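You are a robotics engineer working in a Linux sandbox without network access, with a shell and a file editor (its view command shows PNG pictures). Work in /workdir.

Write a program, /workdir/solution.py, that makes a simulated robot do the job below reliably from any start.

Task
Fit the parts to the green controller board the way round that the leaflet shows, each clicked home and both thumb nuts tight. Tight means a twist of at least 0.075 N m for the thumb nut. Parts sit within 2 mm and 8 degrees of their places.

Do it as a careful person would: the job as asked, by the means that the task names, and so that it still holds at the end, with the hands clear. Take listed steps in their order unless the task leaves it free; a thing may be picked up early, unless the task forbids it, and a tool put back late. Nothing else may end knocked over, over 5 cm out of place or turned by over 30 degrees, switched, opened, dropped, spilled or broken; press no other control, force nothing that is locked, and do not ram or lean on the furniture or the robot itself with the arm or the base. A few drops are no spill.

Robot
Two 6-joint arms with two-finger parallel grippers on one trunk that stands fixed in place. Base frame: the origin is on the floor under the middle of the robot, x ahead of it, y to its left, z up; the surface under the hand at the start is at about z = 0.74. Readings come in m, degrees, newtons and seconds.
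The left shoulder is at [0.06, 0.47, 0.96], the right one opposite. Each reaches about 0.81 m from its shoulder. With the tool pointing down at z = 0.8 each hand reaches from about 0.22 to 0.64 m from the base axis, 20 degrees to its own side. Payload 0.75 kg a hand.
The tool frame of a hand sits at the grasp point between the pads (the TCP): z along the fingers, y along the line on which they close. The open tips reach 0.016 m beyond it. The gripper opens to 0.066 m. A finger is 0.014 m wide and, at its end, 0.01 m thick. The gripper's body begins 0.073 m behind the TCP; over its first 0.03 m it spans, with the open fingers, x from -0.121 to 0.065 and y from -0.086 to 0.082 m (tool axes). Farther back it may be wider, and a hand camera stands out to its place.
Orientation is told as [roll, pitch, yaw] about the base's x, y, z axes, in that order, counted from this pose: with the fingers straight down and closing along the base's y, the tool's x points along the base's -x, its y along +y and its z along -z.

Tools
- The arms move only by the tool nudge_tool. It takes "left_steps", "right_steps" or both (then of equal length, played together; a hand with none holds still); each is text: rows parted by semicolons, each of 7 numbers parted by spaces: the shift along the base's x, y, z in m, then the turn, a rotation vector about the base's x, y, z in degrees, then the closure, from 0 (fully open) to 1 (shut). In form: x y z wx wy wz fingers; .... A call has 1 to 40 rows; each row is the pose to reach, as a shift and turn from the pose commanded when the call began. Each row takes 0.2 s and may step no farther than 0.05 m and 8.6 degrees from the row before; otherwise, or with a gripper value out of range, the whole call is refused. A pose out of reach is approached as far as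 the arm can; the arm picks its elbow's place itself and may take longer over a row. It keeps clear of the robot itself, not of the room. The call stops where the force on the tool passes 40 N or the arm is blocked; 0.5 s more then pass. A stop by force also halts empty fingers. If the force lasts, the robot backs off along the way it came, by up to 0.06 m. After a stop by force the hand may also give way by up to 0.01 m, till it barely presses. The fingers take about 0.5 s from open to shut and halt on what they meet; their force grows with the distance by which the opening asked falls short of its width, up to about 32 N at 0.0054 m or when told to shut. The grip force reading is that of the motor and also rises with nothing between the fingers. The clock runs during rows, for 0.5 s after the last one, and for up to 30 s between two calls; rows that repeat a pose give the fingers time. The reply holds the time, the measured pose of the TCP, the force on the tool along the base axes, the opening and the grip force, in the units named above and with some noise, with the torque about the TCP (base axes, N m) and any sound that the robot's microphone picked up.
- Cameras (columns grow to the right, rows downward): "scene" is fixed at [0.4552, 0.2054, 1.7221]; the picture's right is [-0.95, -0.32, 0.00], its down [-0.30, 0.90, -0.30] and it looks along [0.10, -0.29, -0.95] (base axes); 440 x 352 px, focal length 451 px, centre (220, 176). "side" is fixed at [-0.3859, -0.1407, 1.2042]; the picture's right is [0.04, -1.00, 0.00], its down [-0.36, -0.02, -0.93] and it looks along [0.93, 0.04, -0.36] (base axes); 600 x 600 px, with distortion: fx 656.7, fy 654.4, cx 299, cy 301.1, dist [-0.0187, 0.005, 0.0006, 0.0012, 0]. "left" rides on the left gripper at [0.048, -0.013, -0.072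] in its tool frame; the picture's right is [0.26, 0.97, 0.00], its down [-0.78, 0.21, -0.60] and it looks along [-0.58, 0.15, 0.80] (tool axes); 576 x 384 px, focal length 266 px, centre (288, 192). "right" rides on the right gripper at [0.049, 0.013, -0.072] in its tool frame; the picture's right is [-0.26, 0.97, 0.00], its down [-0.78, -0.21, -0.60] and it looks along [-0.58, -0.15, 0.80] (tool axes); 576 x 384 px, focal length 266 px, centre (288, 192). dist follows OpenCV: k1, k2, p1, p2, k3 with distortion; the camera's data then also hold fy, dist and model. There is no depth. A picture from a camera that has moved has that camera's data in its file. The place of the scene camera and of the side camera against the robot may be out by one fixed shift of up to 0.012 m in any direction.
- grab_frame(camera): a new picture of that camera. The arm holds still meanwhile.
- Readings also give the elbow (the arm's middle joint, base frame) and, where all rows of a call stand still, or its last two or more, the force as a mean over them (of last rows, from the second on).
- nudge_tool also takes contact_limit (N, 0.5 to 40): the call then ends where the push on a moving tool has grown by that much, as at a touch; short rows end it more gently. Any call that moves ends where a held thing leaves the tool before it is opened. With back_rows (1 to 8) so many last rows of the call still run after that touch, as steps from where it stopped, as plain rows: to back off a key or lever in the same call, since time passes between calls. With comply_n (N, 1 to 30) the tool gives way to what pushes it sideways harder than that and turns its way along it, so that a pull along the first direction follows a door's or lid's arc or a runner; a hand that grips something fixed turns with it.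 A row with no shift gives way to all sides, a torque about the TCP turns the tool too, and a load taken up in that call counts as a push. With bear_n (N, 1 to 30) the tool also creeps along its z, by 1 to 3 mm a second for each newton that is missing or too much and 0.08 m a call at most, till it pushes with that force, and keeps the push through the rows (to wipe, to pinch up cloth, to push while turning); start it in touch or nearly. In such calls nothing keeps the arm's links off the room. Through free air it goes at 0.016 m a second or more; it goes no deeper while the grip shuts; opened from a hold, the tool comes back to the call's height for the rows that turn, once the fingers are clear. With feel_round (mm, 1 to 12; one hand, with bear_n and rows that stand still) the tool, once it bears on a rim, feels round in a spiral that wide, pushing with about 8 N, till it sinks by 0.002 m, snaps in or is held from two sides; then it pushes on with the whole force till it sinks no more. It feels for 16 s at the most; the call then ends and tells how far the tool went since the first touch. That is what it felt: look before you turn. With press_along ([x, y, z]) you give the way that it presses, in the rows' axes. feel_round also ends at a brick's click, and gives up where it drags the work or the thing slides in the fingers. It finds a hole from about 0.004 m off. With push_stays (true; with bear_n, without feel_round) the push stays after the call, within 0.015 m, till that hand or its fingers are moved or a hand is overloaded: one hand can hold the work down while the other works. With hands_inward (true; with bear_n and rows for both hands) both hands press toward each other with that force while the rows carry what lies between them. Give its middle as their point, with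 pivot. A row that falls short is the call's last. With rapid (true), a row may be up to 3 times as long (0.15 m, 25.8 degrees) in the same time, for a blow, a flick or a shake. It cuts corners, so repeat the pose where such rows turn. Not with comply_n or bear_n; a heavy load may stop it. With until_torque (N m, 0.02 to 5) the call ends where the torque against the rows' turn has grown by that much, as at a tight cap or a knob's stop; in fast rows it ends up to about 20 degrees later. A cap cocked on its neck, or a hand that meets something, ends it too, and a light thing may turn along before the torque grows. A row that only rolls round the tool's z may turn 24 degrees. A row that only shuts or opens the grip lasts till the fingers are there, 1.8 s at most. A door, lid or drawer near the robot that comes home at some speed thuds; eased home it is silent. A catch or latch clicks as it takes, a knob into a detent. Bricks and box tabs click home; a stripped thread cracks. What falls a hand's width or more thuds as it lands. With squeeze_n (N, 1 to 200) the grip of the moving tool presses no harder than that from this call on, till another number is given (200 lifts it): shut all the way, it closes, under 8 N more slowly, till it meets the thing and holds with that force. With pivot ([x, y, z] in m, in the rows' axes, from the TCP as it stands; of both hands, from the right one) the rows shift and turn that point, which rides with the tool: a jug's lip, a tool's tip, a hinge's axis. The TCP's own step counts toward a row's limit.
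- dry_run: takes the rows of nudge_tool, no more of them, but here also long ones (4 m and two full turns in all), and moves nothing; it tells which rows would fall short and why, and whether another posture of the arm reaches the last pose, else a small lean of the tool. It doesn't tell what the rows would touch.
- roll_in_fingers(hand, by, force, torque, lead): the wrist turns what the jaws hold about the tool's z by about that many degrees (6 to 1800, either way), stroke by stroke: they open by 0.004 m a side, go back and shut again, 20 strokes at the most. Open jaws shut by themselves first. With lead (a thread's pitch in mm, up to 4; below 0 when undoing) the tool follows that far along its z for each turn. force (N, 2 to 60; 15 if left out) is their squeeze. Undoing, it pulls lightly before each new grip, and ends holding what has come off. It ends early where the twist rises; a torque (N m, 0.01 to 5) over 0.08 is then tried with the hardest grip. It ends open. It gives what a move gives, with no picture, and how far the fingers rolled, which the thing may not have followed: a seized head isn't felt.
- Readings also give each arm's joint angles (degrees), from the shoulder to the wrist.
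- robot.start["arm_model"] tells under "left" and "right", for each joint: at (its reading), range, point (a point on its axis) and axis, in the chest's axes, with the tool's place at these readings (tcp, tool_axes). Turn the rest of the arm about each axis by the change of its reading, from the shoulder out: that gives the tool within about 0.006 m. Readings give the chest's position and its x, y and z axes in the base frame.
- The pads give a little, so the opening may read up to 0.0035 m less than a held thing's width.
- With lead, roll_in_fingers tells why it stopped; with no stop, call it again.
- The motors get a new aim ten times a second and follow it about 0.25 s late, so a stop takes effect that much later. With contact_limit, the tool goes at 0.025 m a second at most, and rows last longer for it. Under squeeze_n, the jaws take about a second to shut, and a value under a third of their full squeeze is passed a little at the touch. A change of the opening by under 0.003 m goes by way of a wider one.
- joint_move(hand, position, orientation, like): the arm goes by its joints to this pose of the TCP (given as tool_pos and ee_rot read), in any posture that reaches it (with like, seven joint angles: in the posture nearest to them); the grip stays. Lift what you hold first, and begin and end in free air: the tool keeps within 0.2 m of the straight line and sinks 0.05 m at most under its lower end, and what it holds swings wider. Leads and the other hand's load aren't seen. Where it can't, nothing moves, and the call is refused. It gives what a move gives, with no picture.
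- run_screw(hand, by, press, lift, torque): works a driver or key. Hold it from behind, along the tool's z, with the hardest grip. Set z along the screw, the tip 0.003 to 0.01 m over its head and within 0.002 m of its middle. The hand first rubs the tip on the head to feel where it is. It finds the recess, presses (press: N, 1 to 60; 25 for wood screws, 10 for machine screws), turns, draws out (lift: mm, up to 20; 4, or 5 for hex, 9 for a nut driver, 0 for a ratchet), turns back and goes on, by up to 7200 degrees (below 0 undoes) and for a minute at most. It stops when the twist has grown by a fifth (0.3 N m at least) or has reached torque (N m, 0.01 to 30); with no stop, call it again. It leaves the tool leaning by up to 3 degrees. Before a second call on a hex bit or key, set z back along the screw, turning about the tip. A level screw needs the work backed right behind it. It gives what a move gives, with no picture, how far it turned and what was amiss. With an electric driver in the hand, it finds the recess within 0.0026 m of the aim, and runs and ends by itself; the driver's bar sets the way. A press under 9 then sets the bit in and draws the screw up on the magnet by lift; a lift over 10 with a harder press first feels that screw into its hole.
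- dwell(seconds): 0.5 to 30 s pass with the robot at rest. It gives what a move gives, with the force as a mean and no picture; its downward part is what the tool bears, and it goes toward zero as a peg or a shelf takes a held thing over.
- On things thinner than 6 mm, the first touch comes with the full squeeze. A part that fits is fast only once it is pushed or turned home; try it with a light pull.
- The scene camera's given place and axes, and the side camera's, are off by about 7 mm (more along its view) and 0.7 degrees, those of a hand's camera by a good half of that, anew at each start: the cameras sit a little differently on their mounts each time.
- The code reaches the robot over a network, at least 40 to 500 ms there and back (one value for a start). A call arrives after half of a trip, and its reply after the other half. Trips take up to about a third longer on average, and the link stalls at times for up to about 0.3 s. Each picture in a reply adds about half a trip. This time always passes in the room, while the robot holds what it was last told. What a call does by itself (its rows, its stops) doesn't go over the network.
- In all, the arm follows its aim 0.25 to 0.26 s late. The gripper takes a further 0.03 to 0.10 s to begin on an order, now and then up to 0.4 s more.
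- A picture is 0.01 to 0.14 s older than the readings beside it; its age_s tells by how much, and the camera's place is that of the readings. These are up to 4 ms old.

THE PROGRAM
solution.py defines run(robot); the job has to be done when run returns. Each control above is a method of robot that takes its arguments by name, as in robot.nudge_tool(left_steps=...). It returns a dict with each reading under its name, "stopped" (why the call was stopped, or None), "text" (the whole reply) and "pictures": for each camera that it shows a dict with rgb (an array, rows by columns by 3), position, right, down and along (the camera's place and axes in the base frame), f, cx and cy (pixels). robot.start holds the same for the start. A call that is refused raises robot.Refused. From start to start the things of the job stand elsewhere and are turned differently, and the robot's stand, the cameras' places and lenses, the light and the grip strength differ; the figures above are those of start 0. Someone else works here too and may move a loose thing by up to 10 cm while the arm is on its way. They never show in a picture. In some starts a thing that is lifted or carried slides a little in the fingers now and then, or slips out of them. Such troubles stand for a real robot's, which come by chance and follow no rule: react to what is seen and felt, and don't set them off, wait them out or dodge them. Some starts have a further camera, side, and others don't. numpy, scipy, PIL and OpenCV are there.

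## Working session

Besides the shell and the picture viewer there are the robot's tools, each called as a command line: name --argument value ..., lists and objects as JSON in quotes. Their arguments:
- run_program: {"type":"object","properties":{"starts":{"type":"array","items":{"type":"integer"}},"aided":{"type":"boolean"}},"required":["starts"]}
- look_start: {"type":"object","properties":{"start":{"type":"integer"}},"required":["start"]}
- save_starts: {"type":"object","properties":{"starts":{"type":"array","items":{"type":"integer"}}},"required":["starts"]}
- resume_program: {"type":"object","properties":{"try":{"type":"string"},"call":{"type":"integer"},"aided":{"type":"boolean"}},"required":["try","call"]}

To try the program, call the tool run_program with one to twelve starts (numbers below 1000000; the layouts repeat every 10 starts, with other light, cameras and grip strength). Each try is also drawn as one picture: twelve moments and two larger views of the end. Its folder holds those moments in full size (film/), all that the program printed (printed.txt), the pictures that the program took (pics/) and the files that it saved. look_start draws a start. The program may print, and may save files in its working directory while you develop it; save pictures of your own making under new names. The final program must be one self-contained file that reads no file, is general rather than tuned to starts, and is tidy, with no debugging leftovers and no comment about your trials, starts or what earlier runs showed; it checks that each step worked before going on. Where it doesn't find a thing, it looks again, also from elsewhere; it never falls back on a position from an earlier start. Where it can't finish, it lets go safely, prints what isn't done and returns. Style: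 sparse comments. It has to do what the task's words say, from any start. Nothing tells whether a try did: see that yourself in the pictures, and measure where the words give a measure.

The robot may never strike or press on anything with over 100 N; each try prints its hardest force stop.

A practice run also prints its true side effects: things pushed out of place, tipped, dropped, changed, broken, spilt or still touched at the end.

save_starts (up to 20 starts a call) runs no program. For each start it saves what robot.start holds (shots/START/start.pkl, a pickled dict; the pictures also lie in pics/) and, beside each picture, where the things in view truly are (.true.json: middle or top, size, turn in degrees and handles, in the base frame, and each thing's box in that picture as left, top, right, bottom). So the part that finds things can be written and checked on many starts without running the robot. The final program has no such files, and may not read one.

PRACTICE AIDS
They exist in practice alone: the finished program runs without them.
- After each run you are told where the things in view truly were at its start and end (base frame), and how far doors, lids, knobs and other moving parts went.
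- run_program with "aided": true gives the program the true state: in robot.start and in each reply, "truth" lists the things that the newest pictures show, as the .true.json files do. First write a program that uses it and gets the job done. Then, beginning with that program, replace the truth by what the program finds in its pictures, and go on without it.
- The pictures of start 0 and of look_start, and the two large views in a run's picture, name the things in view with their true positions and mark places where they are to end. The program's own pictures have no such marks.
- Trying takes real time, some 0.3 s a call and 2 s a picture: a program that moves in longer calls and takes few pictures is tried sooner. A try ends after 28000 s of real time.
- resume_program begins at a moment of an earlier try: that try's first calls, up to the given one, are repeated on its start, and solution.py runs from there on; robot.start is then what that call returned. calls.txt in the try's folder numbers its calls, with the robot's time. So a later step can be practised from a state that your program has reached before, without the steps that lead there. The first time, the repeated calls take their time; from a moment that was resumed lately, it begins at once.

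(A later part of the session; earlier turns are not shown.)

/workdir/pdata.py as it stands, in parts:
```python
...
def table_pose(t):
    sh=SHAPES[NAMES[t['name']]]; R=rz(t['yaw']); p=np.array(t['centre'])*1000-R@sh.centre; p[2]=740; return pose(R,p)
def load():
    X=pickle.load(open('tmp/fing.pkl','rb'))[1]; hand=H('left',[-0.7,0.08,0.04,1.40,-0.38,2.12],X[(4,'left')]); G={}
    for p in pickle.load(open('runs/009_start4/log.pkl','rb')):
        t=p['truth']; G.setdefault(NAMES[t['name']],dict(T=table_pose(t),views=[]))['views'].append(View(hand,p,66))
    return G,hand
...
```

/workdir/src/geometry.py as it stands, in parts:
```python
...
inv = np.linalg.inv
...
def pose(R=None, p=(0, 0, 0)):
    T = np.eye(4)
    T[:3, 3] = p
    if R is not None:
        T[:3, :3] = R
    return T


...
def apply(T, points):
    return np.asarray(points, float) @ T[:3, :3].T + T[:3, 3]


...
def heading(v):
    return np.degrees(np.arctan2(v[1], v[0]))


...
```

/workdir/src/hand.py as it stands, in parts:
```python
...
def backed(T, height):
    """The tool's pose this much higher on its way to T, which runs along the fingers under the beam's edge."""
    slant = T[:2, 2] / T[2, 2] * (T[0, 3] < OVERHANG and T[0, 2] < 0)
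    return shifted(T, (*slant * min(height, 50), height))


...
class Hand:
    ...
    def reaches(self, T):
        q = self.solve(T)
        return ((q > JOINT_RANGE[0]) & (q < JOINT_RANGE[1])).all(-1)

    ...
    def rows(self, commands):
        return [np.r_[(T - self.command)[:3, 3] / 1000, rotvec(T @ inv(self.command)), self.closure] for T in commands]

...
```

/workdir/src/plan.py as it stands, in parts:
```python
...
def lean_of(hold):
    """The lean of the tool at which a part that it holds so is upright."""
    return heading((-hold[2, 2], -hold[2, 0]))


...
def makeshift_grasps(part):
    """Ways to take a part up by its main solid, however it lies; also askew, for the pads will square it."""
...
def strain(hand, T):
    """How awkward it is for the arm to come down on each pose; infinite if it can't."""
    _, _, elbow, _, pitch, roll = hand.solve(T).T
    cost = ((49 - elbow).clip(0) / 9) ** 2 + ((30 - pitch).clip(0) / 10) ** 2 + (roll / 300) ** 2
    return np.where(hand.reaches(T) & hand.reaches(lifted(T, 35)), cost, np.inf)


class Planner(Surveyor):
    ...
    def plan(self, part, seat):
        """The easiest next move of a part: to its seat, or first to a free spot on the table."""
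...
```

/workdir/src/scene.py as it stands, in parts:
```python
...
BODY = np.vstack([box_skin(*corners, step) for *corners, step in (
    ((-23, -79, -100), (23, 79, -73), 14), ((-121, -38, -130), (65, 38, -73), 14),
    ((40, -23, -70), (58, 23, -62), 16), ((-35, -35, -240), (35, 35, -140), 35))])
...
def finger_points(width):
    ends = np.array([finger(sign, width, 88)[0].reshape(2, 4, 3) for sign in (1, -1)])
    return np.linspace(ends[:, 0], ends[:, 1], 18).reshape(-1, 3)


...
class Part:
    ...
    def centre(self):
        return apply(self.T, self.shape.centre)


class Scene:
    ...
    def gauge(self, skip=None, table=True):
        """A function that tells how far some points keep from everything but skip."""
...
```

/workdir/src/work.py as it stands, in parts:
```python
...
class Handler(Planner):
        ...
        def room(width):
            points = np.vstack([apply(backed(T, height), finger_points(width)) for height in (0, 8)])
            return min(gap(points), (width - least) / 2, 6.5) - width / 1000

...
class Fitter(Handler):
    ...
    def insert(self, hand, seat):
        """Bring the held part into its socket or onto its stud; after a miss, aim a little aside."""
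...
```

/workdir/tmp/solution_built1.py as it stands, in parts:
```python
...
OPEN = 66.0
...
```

View /workdir/tmp/m.png

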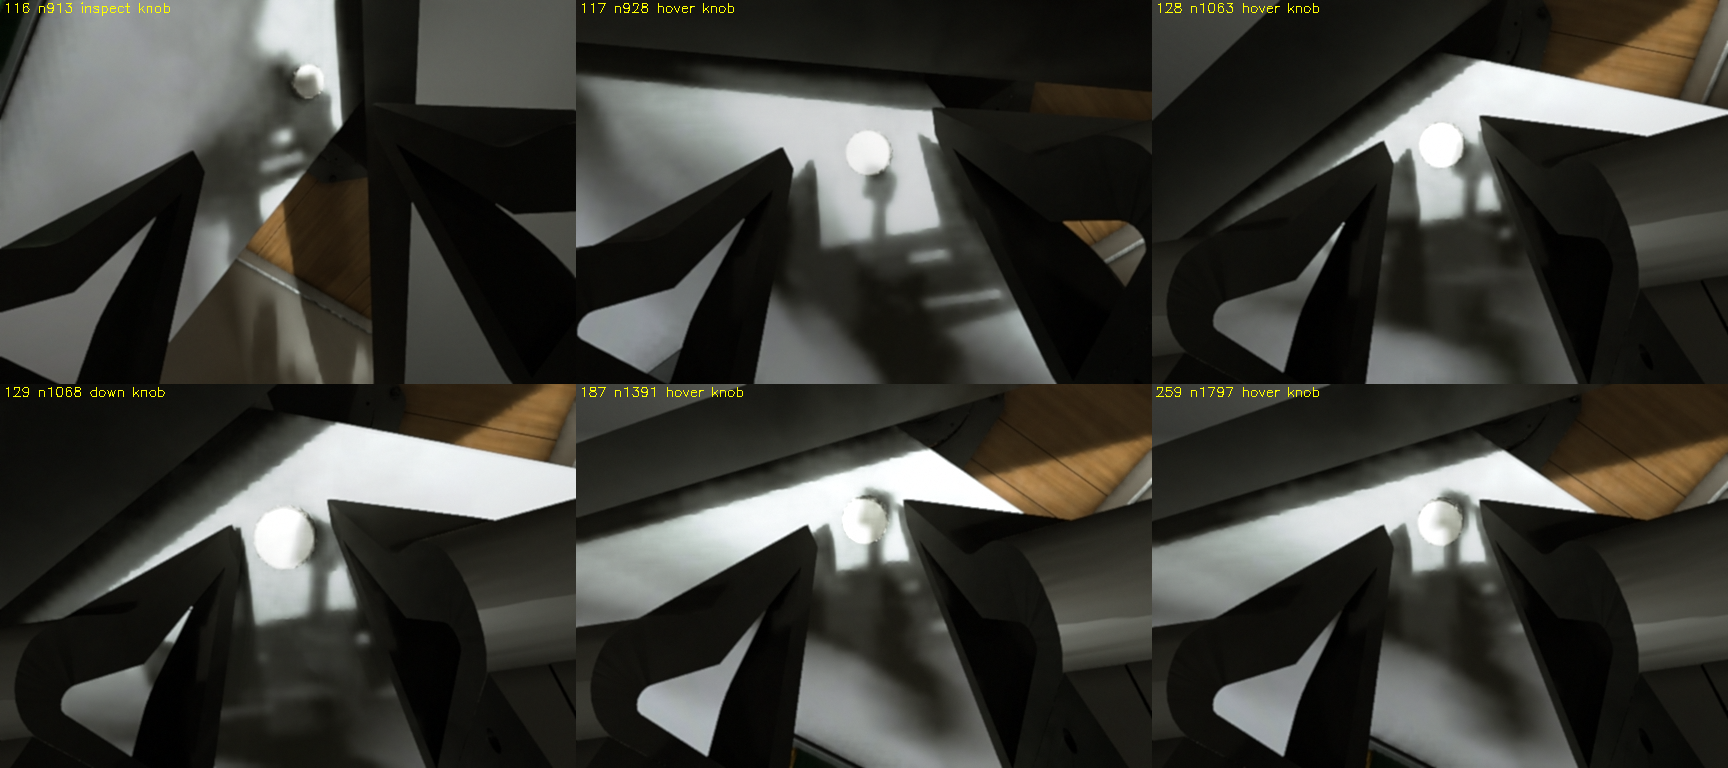

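```bash
cd /workdir && head -90 runs/038_start218/notes.txt | cut -c1-220; cat tmp/p1.py; ls runs/038_start218
```

```text
40 right [-0.0 0.3 -0.6 -0.4 1.9 1.2] [3.3 4.3 -2.5 -0.1 -0.0 0.2] [509.9 -228.4 762.1] -135
56 fus:265 pro:621 nar:222 dri:134 dri:150 wid:238 dis:627 dri:121 rel:506 nut:159 nut:211 kno:38 kno:89 rel:610
56 STEP 0 driver
59 inspect driver 82 0.58 [-0.2 -0.1 -1.8] 0.00 [604.9 -100.9 751.0]
59 plan driver right True 1.89 -24 [604.9 -100.9 751.0]
65   sight 73 0.77 [0.3 0.1 0.1]
74   down [-0.4 -0.6 -0.5] 0.02
75   sight 68 0.79 [-0.1 0.3 -0.4]
76   width -1.00 -0.39 0.29
77   hand 35 0.65 -0.20
81   hand 12 0.47 -0.10
81   board 27 [0.1 -0.4 -0.1 -0.1 -0.0 0.0]
85   over [0.3 0.7 -0.1] (0, 0)
86     in [0.8 0.1 4.9] 7.30
87     0 [-0.1 0.0 4.1] 9.00 False
88     5 [-0.5 0.2 3.0] 12 False
89     5 [0.4 0.1 -0.5] 9.80 True
92 STEP 1 driver
97 inspect driver 56 0.52 [0.5 0.5 0.6] 0.00 [556.5 -31.1 751.0]
97 plan driver right True 4.17 -30 [556.5 -31.1 751.0]
102   sight 18 0.43 [-0.0 0.2 -0.3]
106   down [-0.2 1.1 1.1] 0.04
107   sight 27 0.47 [0.0 -0.2 0.6]
108   width -1.20 -0.12 -0.33
109   hand 0.01 0.33 0.30
112   hand 36 0.63 0.40
112   board 38 [0.2 -0.3 0.2 0.0 0.1 0.1]
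116   over [-0.5 -0.3 -0.9] (0, 0)
117     in [-0.6 0.1 6.4] 5.20
118     0 [-0.5 0.1 5.8] 9.30 False
119     5 [-0.5 0.2 4.8] 12 False
120     5 [0.2 0.2 0.6] 12 True
123 STEP 2 driver
128 inspect driver -19 0.01 [17.9 20.8 41.4] 0.00 [653.9 -39.6 751.0]
128 SETBACK the driver is not where it was
134 inspect driver 164 0.78 [-0.6 -1.1 -0.6] 0.00 [686.5 -99.0 751.0]
134 plan driver right False inf None [686.5 -99.0 751.0]
134 SETBACK the driver is out of reach
146 inspect driver 121 0.57 [-0.0 -0.0 -0.5] 0.00 [686.5 -99.1 751.0]
146 plan driver right False inf None [686.5 -99.1 751.0]
146 SETBACK the driver is out of reach
150   placed -0.61 0.25 [-5.5 0.7]
173 inspect driver 125 0.56 [-0.1 -0.0 -0.6] 0.00 [686.4 -99.1 751.0]
173 plan driver right False inf None [686.4 -99.1 751.0]
173 SETBACK the driver is out of reach
176   placed -0.22 0.51 [-1.0 -1.3]
218 inspect driver 121 0.54 [-2.7 -5.5 9.0] 0.00 [686.3 -99.2 751.0]
218 plan driver right False inf None [686.3 -99.2 751.0]
218 SETBACK the driver is out of reach
221   placed -0.23 0.50 [-1.3 -1.3]
248 inspect driver -53 0.16 [15.9 -12.0 -35.6] 68 [240.1 -153.4 752.7]
248 SETBACK the driver is not where it was
252   placed -0.35 0.32 [-2.7 -1.0]
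266 inspect driver 24 0.11 [-9.8 5.1 167.1] 97 [221.8 -92.0 751.6]
266 SETBACK the driver is not where it was
271   placed -0.34 0.34 [-2.5 -0.9]
318 inspect driver 4.69 0.30 [65.5 -7.8 -68.2] 50 [151.1 -235.8 755.9]
318 SETBACK the driver is not where it was
322   placed -0.35 0.33 [-2.0 -0.9]
381 inspect driver -74 0.11 [19.0 60.1 -117.9] 82 [215.3 -231.3 760.5]
381 SETBACK the driver is not where it was
385   placed -0.56 0.28 [-2.7 1.0]
415 inspect driver 110 0.18 [6.3 9.4 5.3] 103 [446.2 -71.2 754.8]
415 SETBACK the driver is not where it was
419   placed -0.25 0.47 [-1.1 -1.4]
485 inspect driver 75 0.14 [7.2 7.1 -166.4] 109 [445.8 -70.3 751.3]
485 SETBACK the driver is not where it was
489   placed -0.60 0.27 [-4.8 0.3]
527 helper 82
529 helper 72
531 helper 72
533 helper 41
533 waists [0.2 0.7] [0.2 0.1 0.0]
537   placed -0.17 0.56 [0.3 -1.4]
537 STAYED
540   placed -0.19 0.53 [0.1 -1.6]
546   press 0.00 [-0.1 0.8 1.0]
548     0 [0.6 0.4 -0.1] 4.40 False
549     5 [3.2 -0.6 -6.0] 3.80 False
550     5 [5.4 -1.5 -10.7] 2.80 False
551     5 [7.4 -2.5 -15.6] 4.40 False
552     5 [7.4 -2.5 -15.8] 10 False
553     5 [7.4 -2.3 -15.9] 15 False
554     5 [7.4 -2.4 -15.8] 12 False
555 STEP 3 relay
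560 inspect relay 563 0.75 [1.6 0.4 -3.0] 0.00 [401.3 -356.6 755.3]
560 plan relay right True 0.53 -6.00 [401.3 -356.6 755.3]
565   sight 622 0.81 [0.1 0.1 0.4]
569   down [0.9 0.1 0.7] -0.12
570   sight 702 0.83 [-0.1 0.1 -0.4]
import sys; sys.path.insert(0,'/workdir'); sys.path.insert(0,'/workdir/tmp')
from vis import *
from plan import *
from lay import things
B={0:(513,-227,-135),1:(513,-227,-135),2:(513,-227,-135),3:(477.6,-191.4,-135),4:(523,202.8,-90),5:(523,202.8,-90),6:(583.7,-156,-135),7:(523,202.8,-90),8:(513,-227,-135),9:(548,-191,-135)}
SEATS=[('driver',-84,47,2.5),('driver',-44,47,2.5),('driver',-4,47,2.5),('relay',42,47,2.5),('relay',88,47,2.5),('processor',-72,2,2.5),('radio',-16,2,2.5),('display',62,-2,2.5),('nut',29,-2,17),('nut',95,-2,17),('wide terminal',-82,-48,0),('narrow terminal',-34,-48,0),('fuse',18,-48,0),('knob',78,-48,7)]
class R:
    start=pickle.load(open('/workdir/shots/0/start.pkl','rb'))
    def dry_run(**k): R.dry+=1; return {'text':''}
    dry=0
def scene(s):
    S=Planner(R); S.board=pose(rz(B[s][2]),(*B[s][:2],762.0)); S.main,S.helper=S.hands[::1 if B[s][2]>-100 else -1]
    for t in things(s):
        if t['name']=='controller leaflet':
            c=np.array(t['centre'])*1000; S.leaflet=(pose(rz(t['yaw']),c)@pose(LEAFLET_LEAN,(0,-96.5,-133)),(-225,0,0),(225,100,300))
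        elif t['name'] in NAMES: S.loose.append(Part(NAMES[t['name']],table_pose(t)))
    if S.leaflet is None: S.leaflet=(S.board@leaflet_frame(90,0),(-225,0,0),(225,100,300))
    S.ground=[p.centre[:2] for p in S.loose]; S.seen=np.ones(FIELD.shape[:2]); return S
if __name__=='__main__':
  for s in map(int,sys.argv[1:]):
    S=scene(s); t0=time.time(); out=[]
    for name,*p in SEATS:
        seat=S.board@pose(None,p)
        for k in range(3):
            c=[(S.plan(q,seat),q) for q in S.loose if q.name==name]
            if not c: out.append(name+' absent'); break
            pl,q=min(c,key=lambda c:c[0].cost)
            out.append('%s%s:%.1f/%d%s'%('' if pl.final else pl.hand.side[0].upper()+'>',name[:3],pl.cost,lean_of(pl.grasp.hold) if pl.grasp else 0,' @%s'%q.centre[:2].round() if pl.cost>20 else ''))
            if pl.cost==np.inf: S.loose.remove(q); break
            q.T=pl.goal
            if pl.final: S.loose.remove(q); S.placed[len(S.placed)]=q; break
    print(s,'%.0fs'%(time.time()-t0),' '.join(out),R.dry,flush=True)
calls.txt
cp_0.pkl
cp_1.pkl
cp_10.pkl
cp_11.pkl
cp_12.pkl
cp_13.pkl
cp_2.pkl
cp_3.pkl
cp_4.pkl
cp_5.pkl
cp_6.pkl
cp_7.pkl
cp_8.pkl
cp_9.pkl
film
film.png
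log.pkl
notes.txt
own
pics
printed.txt
solution.py
```

```bash
cd /workdir && awk '$1>=755' runs/038_start216/notes.txt | grep -v "placed\|^[0-9]*  *[0-9]" | cut -c1-170 | sed -n 1,150p
```

```text
757   down [0.1 0.8 1.3] -0.11
758   sight 257 0.63 [-0.2 0.0 0.0]
759   width -1.50 -0.25 60
760   hand 193 0.42 -0.80
763 SETBACK the arm stopped short: stopped in row 9 (right hand): the held thing left the tool; the commanded pose is now the measured one
764 LOST
844 SETBACK no nut was found
844 STEP 10 wide terminal
847 inspect wide terminal 312 0.73 [-0.1 -1.6 -0.6] 0.00 [473.1 -29.7 751.5]
847 plan wide terminal right False 10 9.00 [473.1 -29.7 751.5]
852   sight 321 0.73 [-0.5 -0.4 0.2]
856   down [0.1 0.6 1.3] -0.83
857   sight 347 0.77 [-0.3 0.1 -0.2]
858   width -0.60 -0.75 0.02
859   hand 255 0.77 -0.80
862   hand 204 0.75 0.70
862 SLID 1.25
866   set down [0.7 0.8 0.7]
875 inspect wide terminal 306 0.76 [-0.2 -2.2 -0.6] 0.00 [371.8 -28.7 751.5]
875 plan wide terminal right True 4.10 -30 [371.8 -28.7 751.5]
880   sight 89 0.55 [-1.1 0.9 0.9]
884   down [-0.9 -0.6 -0.3] -1.28
885   sight 130 0.62 [-0.1 -0.1 -0.5]
886   width -1.05 -0.92 -0.38
887   hand 86 0.62 -0.50
890   hand 77 0.68 -0.20
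890   board None [-0.0 0.0 0.0 0.0 0.0 0.0]
894   over [-0.7 -0.4 -1.2] (0, 0)
895     in [-0.5 0.3 5.3] 4.80
915   press 30 [-0.2 -0.3 0.9]
919 STEP 11 narrow terminal
924 inspect narrow terminal 165 0.64 [0.3 2.7 0.5] 0.00 [459.4 34.2 751.5]
924 plan narrow terminal right False 7.39 21 [459.4 34.2 751.5]
929   sight 165 0.59 [0.2 0.1 -0.5]
933   down [-0.2 -0.1 -1.2] -0.18
934   sight 169 0.56 [-0.2 -0.5 -1.6]
935   width -1.10 0.48 2.06
936   hand 107 0.46 -0.40
939   hand 69 0.40 -0.10
943   set down [-0.1 0.6 0.1]
952 inspect narrow terminal 149 0.58 [-0.3 0.2 1.1] 0.00 [424.5 -10.5 751.5]
952 plan narrow terminal right True 1.22 -18 [424.5 -10.5 751.5]
957   sight 97 0.59 [-0.9 -0.3 -2.3]
971   down [1.0 1.6 2.6] -1.00
971 SETBACK the fingers did not get round the narrow terminal
976 inspect narrow terminal 166 0.58 [0.7 0.2 1.9] 0.00 [424.6 -10.4 751.5]
976 plan narrow terminal right True 1.84 18 [424.6 -10.4 751.5]
981   sight 183 0.55 [0.7 -0.4 -2.5]
990   down [0.6 0.5 0.0] -0.66
991   sight 198 0.55 [0.1 -0.2 -1.0]
992   width -1.35 -0.50 3.44
993   hand 135 0.45 -1.50
996   hand 155 0.45 0.40
996   board 34 [0.2 0.1 -0.3 0.0 0.1 0.0]
1000   over [-0.6 -0.0 -0.7] (0, 0)
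1001     in [-0.3 0.6 5.7] 4.20
1006 STEP 12 fuse
1011 inspect fuse 217 0.71 [0.5 2.9 2.7] 0.00 [496.7 -290.4 751.0]
1011 plan fuse right True 0.72 -12 [496.7 -290.4 751.0]
1016   sight 206 0.76 [0.4 -0.8 0.0]
1020   down [0.5 0.2 0.4] -0.21
1021   sight 212 0.72 [-0.2 -0.6 0.1]
1022   width -1.20 -0.58 -0.16
1023   hand 120 0.62 -0.20
1026   hand 128 0.63 0.10
1026   board 45 [-0.5 -0.5 0.0 0.5 -0.0 0.1]
1030   over [1.0 0.2 0.7] (0, 0)
1031     in [-0.3 -0.3 8.6] 4.20
1037 STEP 13 knob
1042 inspect knob 31 0.54 [1.2 -3.4 0.0] 0.00 [429.6 -124.8 748.5]
1042 plan knob right True 0.74 -6.00 [429.6 -124.8 748.5]
1047   sight 35 0.55 [-2.0 2.0 0.0]
1051   down [0.6 0.2 0.0] -2.96
1052   sight 39 0.58 [0.2 -0.2 0.0]
1053   width -1.90 -2.21 40
1054   hand 20 0.48 -1.60
1057   hand 26 0.55 0.90
1057 SLID 2.57
1057   board 31 [-0.1 -0.4 -0.0 0.0 -0.2 0.1]
1066   over [-0.3 -0.7 0.3] (0, 0)
1067     in [0.5 -0.5 9.3] 3.60
1074 STEP 9 nut
1100 inspect nut -72 0.11 [22.3 -2.7 136.7] 116 [238.6 -316.0 750.5]
1100 SETBACK the nut is not where it was
1130 inspect nut 98 0.10 [6.6 -12.5 -72.1] 35 [235.9 -70.2 760.5]
1130 SETBACK the nut is not where it was
1146 inspect nut 125 0.08 [-6.8 4.3 -66.2] 18 [343.4 39.7 748.0]
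1146 SETBACK the nut is not where it was
1169 inspect nut 103 0.10 [-15.1 -24.9 2.7] 24 [333.3 -2.4 748.3]
1169 SETBACK the nut is not where it was
1197 inspect nut 38 0.24 [12.5 12.9 -15.3] 75 [179.4 -141.2 762.8]
1197 SETBACK the nut is not where it was
1233 inspect nut 0.00 -0.00 [-57.3 136.7 -83.1] 73 [140.0 -354.0 748.9]
1233 SETBACK the nut is not where it was
1265 inspect nut 120 0.08 [-5.1 8.9 -27.5] 39 [238.4 -49.5 748.6]
1265 SETBACK the nut is not where it was
1282 inspect nut 118 0.08 [-4.5 0.1 2.5] 47 [313.9 5.1 748.5]
1282 SETBACK the nut is not where it was
1295 inspect nut 26 0.27 [-5.3 1.6 3.1] 36 [173.5 -155.5 748.6]
1295 SETBACK the nut is not where it was
1334 inspect nut 207 0.56 [-0.3 -0.4 -1.3] 178 [534.7 -134.9 779.4]
1335 plan nut right False 141 130 [534.7 -134.9 779.4]
1340   sight 191 0.63 [-0.5 0.3 4.8]
1344   down [0.3 0.5 1.6] 46
1345   sight 176 0.59 [-0.3 0.8 -14.4]
1345 SETBACK the nut is not where it was
1378 inspect nut 209 0.56 [-0.1 -0.7 -0.2] 177 [534.7 -135.0 779.4]
1378 plan nut right False 140 130 [534.7 -135.0 779.4]
1383   sight 185 0.62 [-0.2 1.0 -14.4]
1383 SETBACK the nut is not where it was
1416 inspect nut 205 0.53 [-0.1 -1.3 3.3] 178 [534.8 -135.3 779.6]
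1417 plan nut right False 144 130 [534.8 -135.3 779.6]
1422   sight 191 0.64 [0.4 -0.4 -4.8]
1436   down [-0.3 0.7 -0.2] 46
1437   sight 179 0.58 [0.2 -0.0 -10.5]
1437 SETBACK the nut is not where it was
1483 inspect nut 212 0.53 [0.5 -1.8 -7.1] 168 [534.7 -135.4 779.4]
1483 plan nut right False 116 121 [534.7 -135.4 779.4]
1488   sight 184 0.60 [-0.6 0.5 -14.1]
1488 SETBACK the nut is not where it was
1550 inspect nut 207 0.55 [0.4 -0.7 -4.7] 177 [534.8 -135.0 779.6]
1551 plan nut right False 140 130 [534.8 -135.0 779.6]
1556   sight 181 0.59 [0.9 -1.1 -12.5]
1556 SETBACK the nut is not where it was
1556 STEP 9 nut
1589 inspect nut 206 0.56 [0.3 -0.4 1.8] 176 [534.9 -134.8 779.9]
1590 plan nut right False 133 128 [534.9 -134.8 779.9]
1595   sight 185 0.61 [-0.9 0.6 8.1]
1609   down [1.1 2.0 1.1] 46
1610   sight 178 0.58 [-0.1 0.0 -8.6]
1611   width -4.04 46 0.48
1612   hand 107 0.53 -1.30
1614 SETBACK the arm stopped short: stopped in row 4 (right hand): the force on the tool passed its limit at 40 N (the readings are from after the stop); the commanded po
1617 SETBACK the arm stopped short: stopped in row 4 (right hand): the force on the tool passed its limit at 40 N (the readings are from after the stop); the commanded po
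1620 SETBACK the arm stopped short: stopped in row 4 (right hand): the force on the tool passed its limit at 40 N (the readings are from after the stop); the commanded po
1623 SETBACK the arm stopped short: stopped in row 4 (right hand): the force on the tool passed its limit at 40 N (the readings are from after the stop); the commanded po
1626 SETBACK the arm stopped short: stopped in row 4 (right hand): the force on the tool passed its limit at 40 N (the readings are from after the stop); the commanded po
1629 SETBACK the arm stopped short: stopped in row 4 (right hand): the force on the tool passed its limit at 40 N (the readings are from after the stop); the commanded po
1632 SETBACK the arm stopped short: stopped in row 4 (right hand): the force on the tool passed its limit at 40 N (the readings are from after the stop); the commanded po
1635 SETBACK the arm stopped short: stopped in row 5 (right hand): the force on the tool passed its limit at 40 N (the readings are from after the stop); the commanded po
1638 SETBACK the arm stopped short: stopped in row 4 (right hand): the force on the tool passed its limit at 40 N (the readings are from after the stop); the commanded po
1641 SETBACK the arm stopped short: stopped in row 4 (right hand): the force on the tool passed its limit at 40 N (the readings are from after the stop); the commanded po
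1644 SETBACK the arm stopped short: stopped in row 4 (right hand): the force on the tool passed its limit at 40 N (the readings are from after the stop); the commanded po
1647 SETBACK the arm stopped short: stopped in row 4 (right hand): the force on the tool passed its limit at 40 N (the readings are from after the stop); the commanded po
1650 SETBACK the arm stopped short: stopped in row 4 (right hand): the force on the tool passed its limit at 40 N (the readings are from after the stop); the commanded po
1653 SETBACK the arm stopped short: stopped in row 5 (right hand): the force on the tool passed its limit at 40 N (the readings are from after the stop); the commanded po
1659   hand 105 0.38 -0.80
1663   set down [1.0 1.5 0.5]
1670 END 3230 490
```

```bash
cd /workdir && cat tmp/solution_dev.py; cat rig.py | head -120; cat tmp/p2.py; cat tmp/p2.out | grep -i "inf" | cut -c1-400
```

```text
import sys,os; sys.path.insert(0,'/workdir')
from rig import *
import work
def run(robot): drive(robot,work)
"""dev harness: records every call and picture"""
import os,sys,pickle,time,traceback; sys.path.insert(0,'/workdir/src')
import numpy as np, cv2
np.set_printoptions(precision=2,suppress=True,linewidth=200)
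NAMES={'driver module':'driver','plug-in relay':'relay','processor module':'processor','radio module':'radio','display module':'display','thumb nut':'nut','wide terminal block':'wide terminal','narrow terminal block':'narrow terminal','cartridge fuse':'fuse','push-on knob':'knob'}
class Rec:
    def __init__(s,robot):
        s.robot=robot; s.start=robot.start; s.Refused=robot.Refused; s.calls=[]; s.pics=[]; s.tag=''; s.truth=robot.start.get('truth'); s.hands={}; s.extra={}; s.n=0; s.last=robot.start
    def __getattr__(s,name):
        f=getattr(s.robot,name)
        def g(**k):
            before={h:H.command.copy() for h,H in s.hands.items()}
            r=f(**k); s.n+=1
            if 'truth' in r: s.truth=r['truth']
            if name=='grab_frame':
                c=k['camera']; p=dict(r['pictures'][c]); H=s.hands.get(c)
                os.makedirs('own',exist_ok=True); p['file']=os.path.abspath('own/%d.png'%s.n); cv2.imwrite(p['file'],p.pop('rgb')); p.update(tag=s.tag,cam=c,n=s.n,truth=r.get('truth'))
                if H: p.update(w=H.width,offsets=H.offsets.copy(),mount_shift=H.mount_shift.copy())
                s.pics.append(p)
            else:
                if name!='dry_run': s.last=r
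                s.calls.append(dict(name=name,args=k,tag=s.tag,n=s.n,before=before,offsets={h:H.offsets.copy() for h,H in s.hands.items()},reply={a:b for a,b in r.items() if a not in('pictures','arm_model','truth')}))
            return r
        return g
    def save(s): pickle.dump(dict(log=s.pics,calls=s.calls,extra=s.extra),open('log.pkl','wb'))
def news(reply):
    """the reply's lines that are not plain readings"""
    return ' | '.join(l for l in reply['text'].split('\n') if not l.startswith(('left_','right_','chest','clock','left joints','right joints')))
def load(run,pictures=True):
    L=pickle.load(open(f'/workdir/runs/{run}/log.pkl','rb'))
    for p in L['log']:
        if 'file' in p: p['rgb']=cv2.imread(f'/workdir/runs/{run}/own/%d.png'%p['n']) if pictures else None
        elif p['rgb'].ndim==1: p['rgb']=cv2.imdecode(p['rgb'],1)
    return L
def fmt(x):
    if isinstance(x,np.ndarray): return '['+' '.join('%.1f'%v for v in x.ravel())+']'
    if isinstance(x,(float,np.floating)): return '%.2f'%x if abs(x)<10 else '%.0f'%x
    return str(x)
def wire(R,*mods):
    f=open('notes.txt','w')
    def note(*a): print(R.n,*map(fmt,a),file=f,flush=True)
    def tag(t): R.tag=t
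    for m in mods: m.note=note; m.tag=tag
    return note
def checkpoint(S,R,name):
    hs=[(h,h.robot) for h in S.hands]
    for h,_ in hs: h.robot=None
    keep=[h.reply for h in S.hands]
    for h in S.hands: h.reply={k:v for k,v in h.reply.items() if k!='pictures'}
    pickle.dump((S,R.n),open(f'cp_{name}.pkl','wb'))
    for h,r in hs: h.robot=r
def restore(R,run,name):
    S,n=pickle.load(open(f'/workdir/runs/{run}/cp_{name}.pkl','rb'))
    for h in S.hands: h.robot=R
    R.n=n; R.hands={h.side:h for h in S.hands}; return S
def drive(robot,work,subset=None):
    R=Rec(robot); f=open('notes.txt','w'); box={}
    def note(*a):
        print(R.n,*map(fmt,a),file=f,flush=True)
        if a[0]=='SETBACK' and not isinstance(a[1],work.Setback): print(R.n,'CRASH',traceback.format_exc().replace('\n',' / ')[-700:],file=f,flush=True)
        S=box['S']
        if a[0]=='STEP':
            R.extra.update(board=S.board,main=S.main.side); checkpoint(S,R,a[1])
    def tag(t): R.tag=t
    work.note=note; work.tag=tag
    init=work.Fitter.__init__
    def made(S,robot): init(S,robot); box['S']=S; R.hands={h.side:h for h in S.hands}
    work.Fitter.__init__=made
    if subset is not None:
        fit=work.Fitter.fit
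        work.Fitter.fit=lambda S,step: fit(S,step) if work.STEPS.index(step) in subset else None
    try: work.run(R)
    finally:
        note('END',R.last['clock'],time.process_time()); R.save()
"""planner on made-up layouts"""
import sys; sys.path.insert(0,'/workdir'); sys.path.insert(0,'/workdir/tmp')
from p1 import *
PTS=np.vstack([BODY,finger_points(30)])
def passes(hand,aims):
    for a,b in zip(aims,aims[1:]):
        for q in np.linspace(a,b,5):
            p=apply(hand.pose_at(q),PTS)
            if ((p[:,0]<186)&(p[:,2]>775)&(p[:,2]<840)).any() or ((p[:,0]<170)&(p[:,2]<925)&(p[:,2]>780)).any(): return False
    return True
Hand.passes=passes
def made(seed):
    rng=np.random.default_rng(seed); s=[0,3,4,6,9,5,6,1][seed%8]
    S=scene(s); S.loose=[]
    if S.main.side=='left' and seed%16>7:
        d=pose(None,(rng.choice([-50,50]),0,0)); S.board=d@S.board; S.leaflet=(d@S.leaflet[0],*S.leaflet[1:])
    for name,*_ in SEATS:
        sh=SHAPES[name]; r=norm(sh.high[:2]-sh.low[:2])/2
        while True:
            x,y=rng.uniform(-300,320),rng.uniform(-258,45); p=apply(S.board,(x,y,0))[:2]
            if max(abs(x)-118,abs(y)-76)<r+10 or p[0]<176+r or norm(p)>711 or min(norm(p-SHOULDER[h][:2]) for h in SHOULDER)>722: continue
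            if any(norm(p-o.centre[:2])<r+norm(o.shape.high[:2]-o.shape.low[:2])/2+12 for o in S.loose): continue
            break
        S.loose.append(Part(name,pose(rz(rng.uniform(0,360)),(*p,TABLE))))
    S.ground=[p.centre[:2] for p in S.loose]; return s,S
def chain(S,out):
    for name,*p in SEATS:
        seat=S.board@pose(None,p)
        for k in range(4):
            pl,q=min([(S.plan(q,seat),q) for q in S.loose if q.name==name],key=lambda c:c[0].cost)
            if pl.cost>20 or k>1: out.append('%s%s:%.1f/%d k%d @%s yaw %d'%('' if pl.final else pl.hand.side[0].upper()+'>',name,pl.cost,lean_of(pl.grasp.hold) if pl.grasp else 0,k,q.centre[:2].round(),heading(q.T[:3,0])))
            if pl.cost==np.inf: S.loose.remove(q); break
            q.T=pl.goal
            if pl.final: S.loose.remove(q); S.placed[len(S.placed)]=q; break
if __name__=='__main__':
  for seed in range(int(sys.argv[1]),int(sys.argv[2])):
    s,S=made(seed); t0=time.time(); out=[]; chain(S,out)
    print(seed,'L%d'%s,'%.0fs'%(time.time()-t0),' | '.join(out),flush=True)
12 L9 45s R>driver:inf/0 k0 @[ 671. -109.] yaw 68
20 L9 18s R>nut:inf/0 k0 @[655. -67.] yaw 38
24 L0 22s R>display:inf/0 k0 @[ 224. -233.] yaw 95
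25 L3 36s R>knob:inf/0 k0 @[ 198. -310.] yaw 80
32 L0 26s R>wide terminal:inf/0 k0 @[ 202. -187.] yaw 59
36 L9 17s R>knob:inf/0 k0 @[641. -51.] yaw 129
39 L1 19s R>nut:inf/0 k0 @[ 193. -194.] yaw -159
41 L3 28s nut:33221.9/54 k0 @[ 191. -252.] yaw 118 | R>fuse:inf/0 k0 @[ 200. -127.] yaw 90
46 L6 22s R>display:inf/0 k0 @[628.  55.] yaw 47
52 L9 19s R>driver:inf/0 k0 @[ 674. -106.] yaw -37
56 L0 6s R>display:inf/0 k0 @[ 221. -305.] yaw 72
63 L1 32s R>radio:inf/0 k0 @[ 202. -353.] yaw 175
```

```bash
cd /workdir && python sh2.py 038_start218 n134 n146 n173 -c 3; cat src/shapes.py | sed -n 1,101p
```

```text
from geometry import *

# Colours are relative to the table's.
BLACK, METAL, WHITE = (0.15, 0.15, 0.15), (0.8, 0.8, 0.8), (1.05, 1.05, 1.05)
PURPLE, ORANGE, BLUE = (0.35, 0.15, 0.5), (1.0, 0.42, 0.15), (0.08, 0.27, 0.75)
RED, GREEN, YELLOW = (0.8, 0.12, 0.1), (0.25, 0.65, 0.33), (0.95, 0.75, 0.15)
BRASS, TARNISH = (0.85, 0.6, 0.17), (0.32, 0.22, 0.07)
SCREEN, DARK, SMOKY = (0.07, 0.12, 0.19), (0.22, 0.22, 0.22), (0.55, 0.52, 0.38)


def block(x0, x1, y0, y1, z0, z1, colour=BLACK):
    return np.array([(x, y, z) for x in (x0, x1) for y in (y0, y1) for z in (z0, z1)], float), colour


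def slab(x, y, length, width, z0, z1, colour=BLACK):
    return block(x - length / 2, x + length / 2, y - width / 2, y + width / 2, z0, z1, colour)


def drum(x, y, radius, z0, z1, colour=BLACK, top=None):
    angles = np.linspace(0, 2 * np.pi, 24 if radius > 5 else 12, endpoint=False)
    return np.array([(x + r * np.cos(a), y + r * np.sin(a), z)
                     for r, z in ((radius, z0), (top or radius, z1)) for a in angles]), colour


class Shape:
    """A union of coloured convex solids that looks the same after a turn by period (0: by any turn)."""

    def __init__(self, *solids, period=360):
        self.period = period
        self.solids = [(corners, np.unique(ConvexHull(corners).equations.round(6) + 0.0, axis=0), np.array(colour))
                       for corners, colour in solids]
        self.corners = np.vstack([corners for corners, _ in solids])
        self.low, self.high = self.corners.min(0), self.corners.max(0)
        self.centre, self.radius = (self.low + self.high) / 2, norm(self.high - self.low) / 2

    @property
    def alike(self):
        return range(0, 360, self.period or 20)

    def draw(self, T, u, v):
        """What the rays (u, v, 1) from the origin see of the shape at T, before white."""
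        picture = np.ones((len(v), len(u), 3), np.float32)
        nearest = np.zeros(picture.shape[:2], np.float32)
        for corners, planes, colour in self.solids:
            p = apply(T, corners)
            rows, cols = (slice(*np.searchsorted(ticks, [flat.min(), flat.max()]))
                          for ticks, flat in ((v, p[:, 1] / p[:, 2]), (u, p[:, 0] / p[:, 2])))
            seen = planes @ inv(T)
            a, b, c = (-seen[:, :3] / (seen[:, 3:] + 1e-9)).astype(np.float32).T[..., None, None]
            closeness = a * u[cols] + (b * v[rows, None] + c)
            front = seen[:, 3] > 0
            entry = closeness[front].min(0)
            hit = entry > np.maximum(closeness[~front].max(0), nearest[rows, cols])
            shade = 0.8 + planes[front, :3] @ (0.06, 0.03, 0.2)
            picture[rows, cols][hit] = shade[closeness[front].argmin(0)[hit], None] * colour
            nearest[rows, cols][hit] = entry[hit]
        return picture

    def distance(self, points):
        return np.min([(planes[:, :3] @ points.T + planes[:, 3:]).max(0) for _, planes, _ in self.solids], 0)


def finger(sign, width, length=45.0):
    corners = [(x, sign * (width / 2 + y), 15.6 - up) for up in (0, length)
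               for x in (8.2 + 0.2 * up, -1.5 - 0.36 * up) for y in (0.1 * up, 2.25 + 0.44 * up)]
    return np.array(corners), BLACK


def module(length, width, rows, colour, *on_top):
    """A circuit card that stands on rows of pins."""
    under = [slab(0, y, span, 2.5, 6, 8.5) for y, span in rows]
    pins = [slab(0, y, span - 2, 0.6, 0, 6, BRASS) for y, span in rows]
    return Shape(slab(0, 0, length, width, 8.5, 10.1, colour), *on_top, *under, *pins)


def terminal(poles):
    xs = 5 * (np.arange(poles) - (poles - 1) / 2)
    return Shape(slab(0, -2, 5 * poles, 15, 8, 23, GREEN), slab(0, 0, 5 * poles - 1, 8, 0, 8, GREEN),
                 *[drum(x, -4, 1.9, 22, 23.1, METAL) for x in xs],
                 *[slab(x, -9.4, 3, 0.3, 12, 16) for x in xs])


SHAPES = {
    'driver': module(20.6, 15.6, [(6.35, 20), (-6.35, 20)], PURPLE, drum(-7, 0, 1.7, 10.1, 12.2, METAL),
                     *[slab(3.5, y, 12, 0.9, 10.1, 22, METAL) for y in (-4, -1.3, 1.3, 4)]),
    'relay': Shape(slab(0, 0, 28, 13, 5.6, 30.5, ORANGE), slab(10, 0, 3, 13.1, 6.6, 30.55, WHITE),
                   slab(-9, 0, 1, 8, 0, 6, METAL), slab(9, 0, 1, 5, 0, 6, METAL)),
    'processor': module(44, 19, [(7.6, 38), (-7.6, 38)], BLUE, slab(-19.3, 0, 9, 7.6, 10.1, 14.1, METAL),
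                        slab(3, 0, 7, 7, 10.1, 11.1), slab(14, 0, 4, 4, 10.1, 12, METAL)),
    'radio': module(22, 17, [(6.35, 15), (-6.35, 15)], RED, slab(-4, 0, 11, 9, 10.1, 13, METAL),
                    drum(7, 0, 2.1, 10.1, 23)),
    'display': module(80, 34, [(13, 30), (-13, 10)], BLACK, slab(0, 0, 42, 22, 10.1, 16, WHITE),
                      slab(0, 1.7, 37.6, 15, 15, 16.05, SCREEN), *[drum(x, 0, 3.5, 9, 10.15, DARK) for x in (-33, 33)]),
    'nut': Shape(drum(0, 0, 8.5, 4.1, 13.2, BRASS), drum(0, 0, 5.5, 0, 4.1, TARNISH),
                 drum(0, 0, 2.9, 12, 13.25, TARNISH), period=0),
    'wide terminal': terminal(4),
    'narrow terminal': terminal(2),
    'fuse': Shape(slab(0, 0, 14, 12, 0, 22, YELLOW), slab(0, 0, 10, 8, 21, 22.05, SMOKY), period=180),
    'knob': Shape(drum(0, 0, 11, 0, 16, (0.8, 0.8, 0.8)), drum(0, 0, 10.4, 15, 17, (1.7, 1.7, 1.7)),
                  drum(0, 0, 3, -0.05, 5), period=0),
}
```

View /workdir/tmp/m.png

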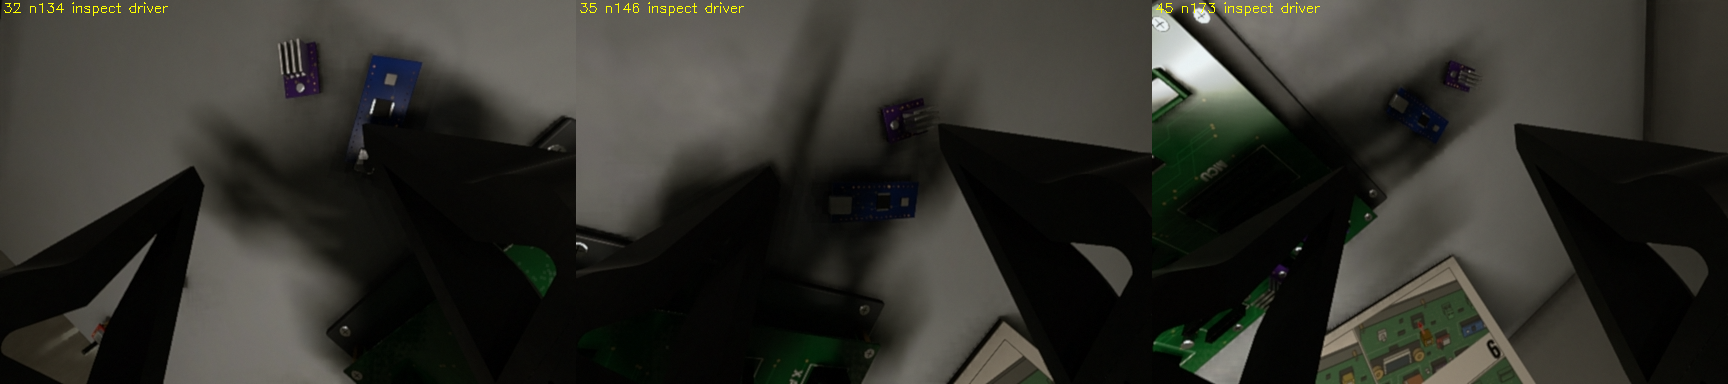

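```bash
cd /workdir && grep -v "placed\|sight\|hand\|board\|over\|  in \|^[0-9]*  *[0-9]\|down\|width" runs/038_start218/notes.txt | cut -c1-140 | sed -n 45,140p; cat > tmp/q1.py <<'E'
import sys; sys.path.insert(0,'/workdir'); sys.path.insert(0,'/workdir/tmp')
from p1 import *
import work
S,n=pickle.load(open('/workdir/runs/038_start218/cp_2.pkl','rb'))
for h in S.hands: h.robot=R
L=load('038_start218',False)
t=[t for p in L['log'] if p['n']==134 for t in p['truth'] if t['name']=='driver module' and t['centre'][0]>0.67][0]
print(t['centre'],t['yaw'])
P=Part('driver',table_pose(t)); P.T[:2,3]=(686.5,-99)
S.loose=[p for p in S.loose if p.name!='driver']+[P]
print([(p.name,p.centre.round()) for p in S.loose]); print(S.leaflet[1:], apply(inv(S.board),S.leaflet[0][:3,3]))
def rep(S):
  for hand in S.hands:
    ch=makeshift_grasps(P); tools=np.array([c.place@c.grasp.hold for c in ch]); st=strain(hand,tools); ok=np.where(st<np.inf)[0]
    print(hand.side,len(ch),len(ok), hand.reaches(tools).sum())
    gap=S.gauge(P); rows=[]
    for i in ok:
        T=tools[i]; f=min(S.room(gap,U,finger_points(min(round(ch[i].grasp.width)+8,OPEN))) for U in (T,backed(T,15))); b=S.room(gap,T,BODY)
        rows.append((min(f-1,b-4),f,b,st[i],ch[i].cost,lean_of(ch[i].grasp.hold),heading(T[:3,1])-90,ch[i].grasp.width))
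    for r in sorted(rows,reverse=True)[:6]: print(np.round(r,1))
  print(S.plan(P,S.board@pose(None,(-4,47,2.5)))[:1])
rep(S)
S.loose=[p for p in S.loose if p.name!='processor']
rep(S)
E
python tmp/q1.py
```

```text
560 plan relay right True 0.53 -6.00 [401.3 -356.6 755.3]
586 STEP 4 relay
591 inspect relay 457 0.64 [-0.4 0.0 0.6] 0.00 [445.6 -80.2 755.3]
591 plan relay right True 1.01 -6.00 [445.6 -80.2 755.3]
616 STEP 5 processor
621 inspect processor 701 0.75 [-0.5 -0.1 0.2] 0.00 [659.7 -128.3 747.0]
621 plan processor right False 14 36 [659.7 -128.3 747.0]
649 inspect processor 571 0.66 [2.5 -0.7 -1.1] 0.00 [402.9 -134.9 747.0]
649 plan processor right True 0.76 3.00 [402.9 -134.9 747.0]
664 SLID 3.48
681 STEP 6 radio
686 inspect radio 268 0.73 [3.1 -0.0 1.5] 0.00 [517.8 111.1 751.5]
686 plan radio left False 13 6.00 [517.8 111.1 751.5]
715 inspect radio 325 0.77 [1.4 1.1 -0.3] 0.00 [387.9 -13.0 751.5]
715 plan radio right True 0.69 -6.00 [387.9 -13.0 751.5]
741 STEP 7 display
746 inspect display 579 0.68 [-0.2 0.1 0.1] 0.00 [313.5 -154.1 748.0]
746 plan display right True 0.95 -6.00 [313.5 -154.1 748.0]
772 STEP 8 nut
777 inspect nut 250 0.86 [-0.3 -0.0 -0.2] 0.00 [322.2 -50.5 746.6]
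777 plan nut right True 0.43 -0.00 [322.2 -50.5 746.6]
801     pull -0.03 -9.40
802     pull 0.07 -15
810   strokes 0.00 [27.5 37.3 85.7 0.4 55.2 -1.2] -150 150
821   centre [-1.0 -0.0 -0.4]
823    grip 16 [1.1 -0.2 0.2]
829    grip 16 [0.5 -0.1 0.0]
835    grip 16 [0.2 -0.2 -0.8]
841    grip 16 [-0.4 0.1 -0.3]
847    grip 16 [-0.1 -0.3 -0.2]
853    grip 16 [0.3 -0.3 0.1]
859    grip 15 [0.5 -0.2 -0.0]
865    grip 16 [0.0 -0.1 0.8]
871    grip 16 [0.3 -0.3 0.7]
874 STEP 9 nut
879 inspect nut 268 0.87 [-0.6 -1.1 -0.2] 0.00 [343.3 -87.3 746.6]
879 plan nut right True 0.41 -0.00 [343.3 -87.3 746.6]
904     pull -0.05 -12
905     pull 0.16 -19
913   strokes 0.00 [24.8 27.9 103.6 0.4 46.8 -1.2] -150 150
924   centre [-0.2 0.1 -0.4]
926    grip 16 [0.2 0.0 0.2]
932    grip 16 [0.0 0.0 0.7]
938    grip 15 [0.4 -0.1 0.8]
944    grip 16 [-0.2 0.1 0.9]
950    grip 16 [0.1 0.1 1.2]
956    grip 16 [-0.3 0.3 1.5]
966   centre [0.1 -0.5 -0.5]
968    grip 16 [-0.4 0.1 0.1]
976    grip 15 [0.9 0.1 -0.4]
982    grip 16 [-0.7 0.3 -0.6]
985 STEP 10 wide terminal
990 inspect wide terminal 298 0.61 [-0.2 -0.0 0.4] 0.00 [436.7 5.1 751.5]
990 plan wide terminal right True 0.80 -12 [436.7 5.1 751.5]
1020 STEP 11 narrow terminal
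1025 inspect narrow terminal 165 0.70 [1.4 3.0 -177.0] 0.00 [571.4 14.4 751.5]
1026 plan narrow terminal right False 9.17 39 [571.4 14.4 751.5]
1041 SLID 0.88
1054 inspect narrow terminal 146 0.66 [1.2 -0.9 -0.0] 0.00 [368.1 -31.6 751.5]
1054 plan narrow terminal right True 0.40 -6.00 [368.1 -31.6 751.5]
1084 STEP 12 fuse
1089 inspect fuse 9.39 0.12 [-2.7 -7.7 122.5] 0.00 [445.8 -72.7 751.0]
1089 SETBACK the fuse is not where it was
1093 inspect fuse 203 0.72 [-2.3 3.1 1.3] 0.00 [486.0 -69.3 751.0]
1093 plan fuse right True 0.56 -6.00 [486.0 -69.3 751.0]
1129 STEP 13 knob
1134 inspect knob 43 0.63 [-0.1 0.4 -0.2] 0.00 [372.5 -218.1 748.5]
1134 plan knob right True 0.73 -6.00 [372.5 -218.1 748.5]
1159 STEP 2 driver
1164 ASTRAY
1176 inspect driver -45 0.23 [3.6 11.9 -6.0] 85 [544.6 -259.7 770.3]
1176 SETBACK the driver is not where it was
1191 inspect driver 100 0.50 [-5.7 -6.1 -8.2] 0.00 [685.1 -97.5 751.0]
1191 plan driver right False inf None [685.1 -97.5 751.0]
1191 SETBACK the driver is out of reach
1206 inspect driver 127 0.58 [0.3 -0.0 0.3] 0.00 [685.4 -97.6 751.0]
1206 plan driver right False inf None [685.4 -97.6 751.0]
1206 SETBACK the driver is out of reach
1240 inspect driver 134 0.60 [-0.1 0.2 -0.3] 0.00 [685.3 -97.4 751.0]
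1240 plan driver right False inf None [685.3 -97.4 751.0]
1240 SETBACK the driver is out of reach
1263 inspect driver 10 0.05 [-24.0 8.7 119.0] 103 [189.3 -70.9 753.9]
1263 SETBACK the driver is not where it was
1290 inspect driver -80 0.07 [24.3 -4.0 70.1] 97 [287.0 -120.9 755.5]
1290 SETBACK the driver is not where it was
1310 inspect driver -3.29 0.37 [11.5 -1.3 -155.8] 48 [191.3 -205.9 753.9]
1310 SETBACK the driver is not where it was
1363 inspect driver 131 0.59 [-2.0 -1.3 0.7] 0.00 [685.4 -97.1 751.0]
1363 plan driver right False inf None [685.4 -97.1 751.0]
1363 SETBACK the driver is out of reach
1409 inspect driver -10 0.15 [-3.0 1.3 1.6] 94 [180.2 -135.5 748.4]
1409 SETBACK the driver is not where it was
1440 inspect driver -5.96 0.03 [38.4 -95.7 -56.3] 81 [160.2 -159.2 750.0]
1440 SETBACK the driver is not where it was
1481 inspect driver -43 0.06 [22.5 -45.8 95.9] 71 [308.5 -147.6 754.0]
1481 SETBACK the driver is not where it was
[0.689, -0.097, 0.751] -3.0
[('display', array([ 168., -273.,  748.])), ('display', array([ 164., -368.,  748.])), ('relay', array([ 174., -169.,  755.])), ('driver', array([686., -99., 751.]))]
((np.float64(-150.0), 0, 0), (np.float64(300.0), 100, 300)) [ -0.  137.3 -22. ]
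left 3360 0 0
right 3360 14 14
[-4.8  6.2 -0.8  1.8 10.9 48.  27.  27.3]
[-4.8  6.2 -0.8  1.4  8.8 48.  22.  24.7]
[-5.8  6.1 -1.8  1.4  7.5 51.  17.  22.4]
[-5.9  3.6 -1.9  1.4  6.2 51.  17.  22.4]
[-6.6  3.7 -2.6  1.4  7.6 48.  22.  24.7]
[-6.6  3.7 -2.6  1.9  9.6 48.  27.  27.3]
(inf,)
left 3360 0 0
right 3360 14 14
[-4.8  6.2 -0.8  1.8 10.9 48.  27.  27.3]
[-4.8  6.2 -0.8  1.4  8.8 48.  22.  24.7]
[-5.8  6.1 -1.8  1.4  7.5 51.  17.  22.4]
[-5.9  3.6 -1.9  1.4  6.2 51.  17.  22.4]
[-6.6  3.7 -2.6  1.4  7.6 48.  22.  24.7]
[-6.6  3.7 -2.6  1.9  9.6 48.  27.  27.3]
(inf,)
```

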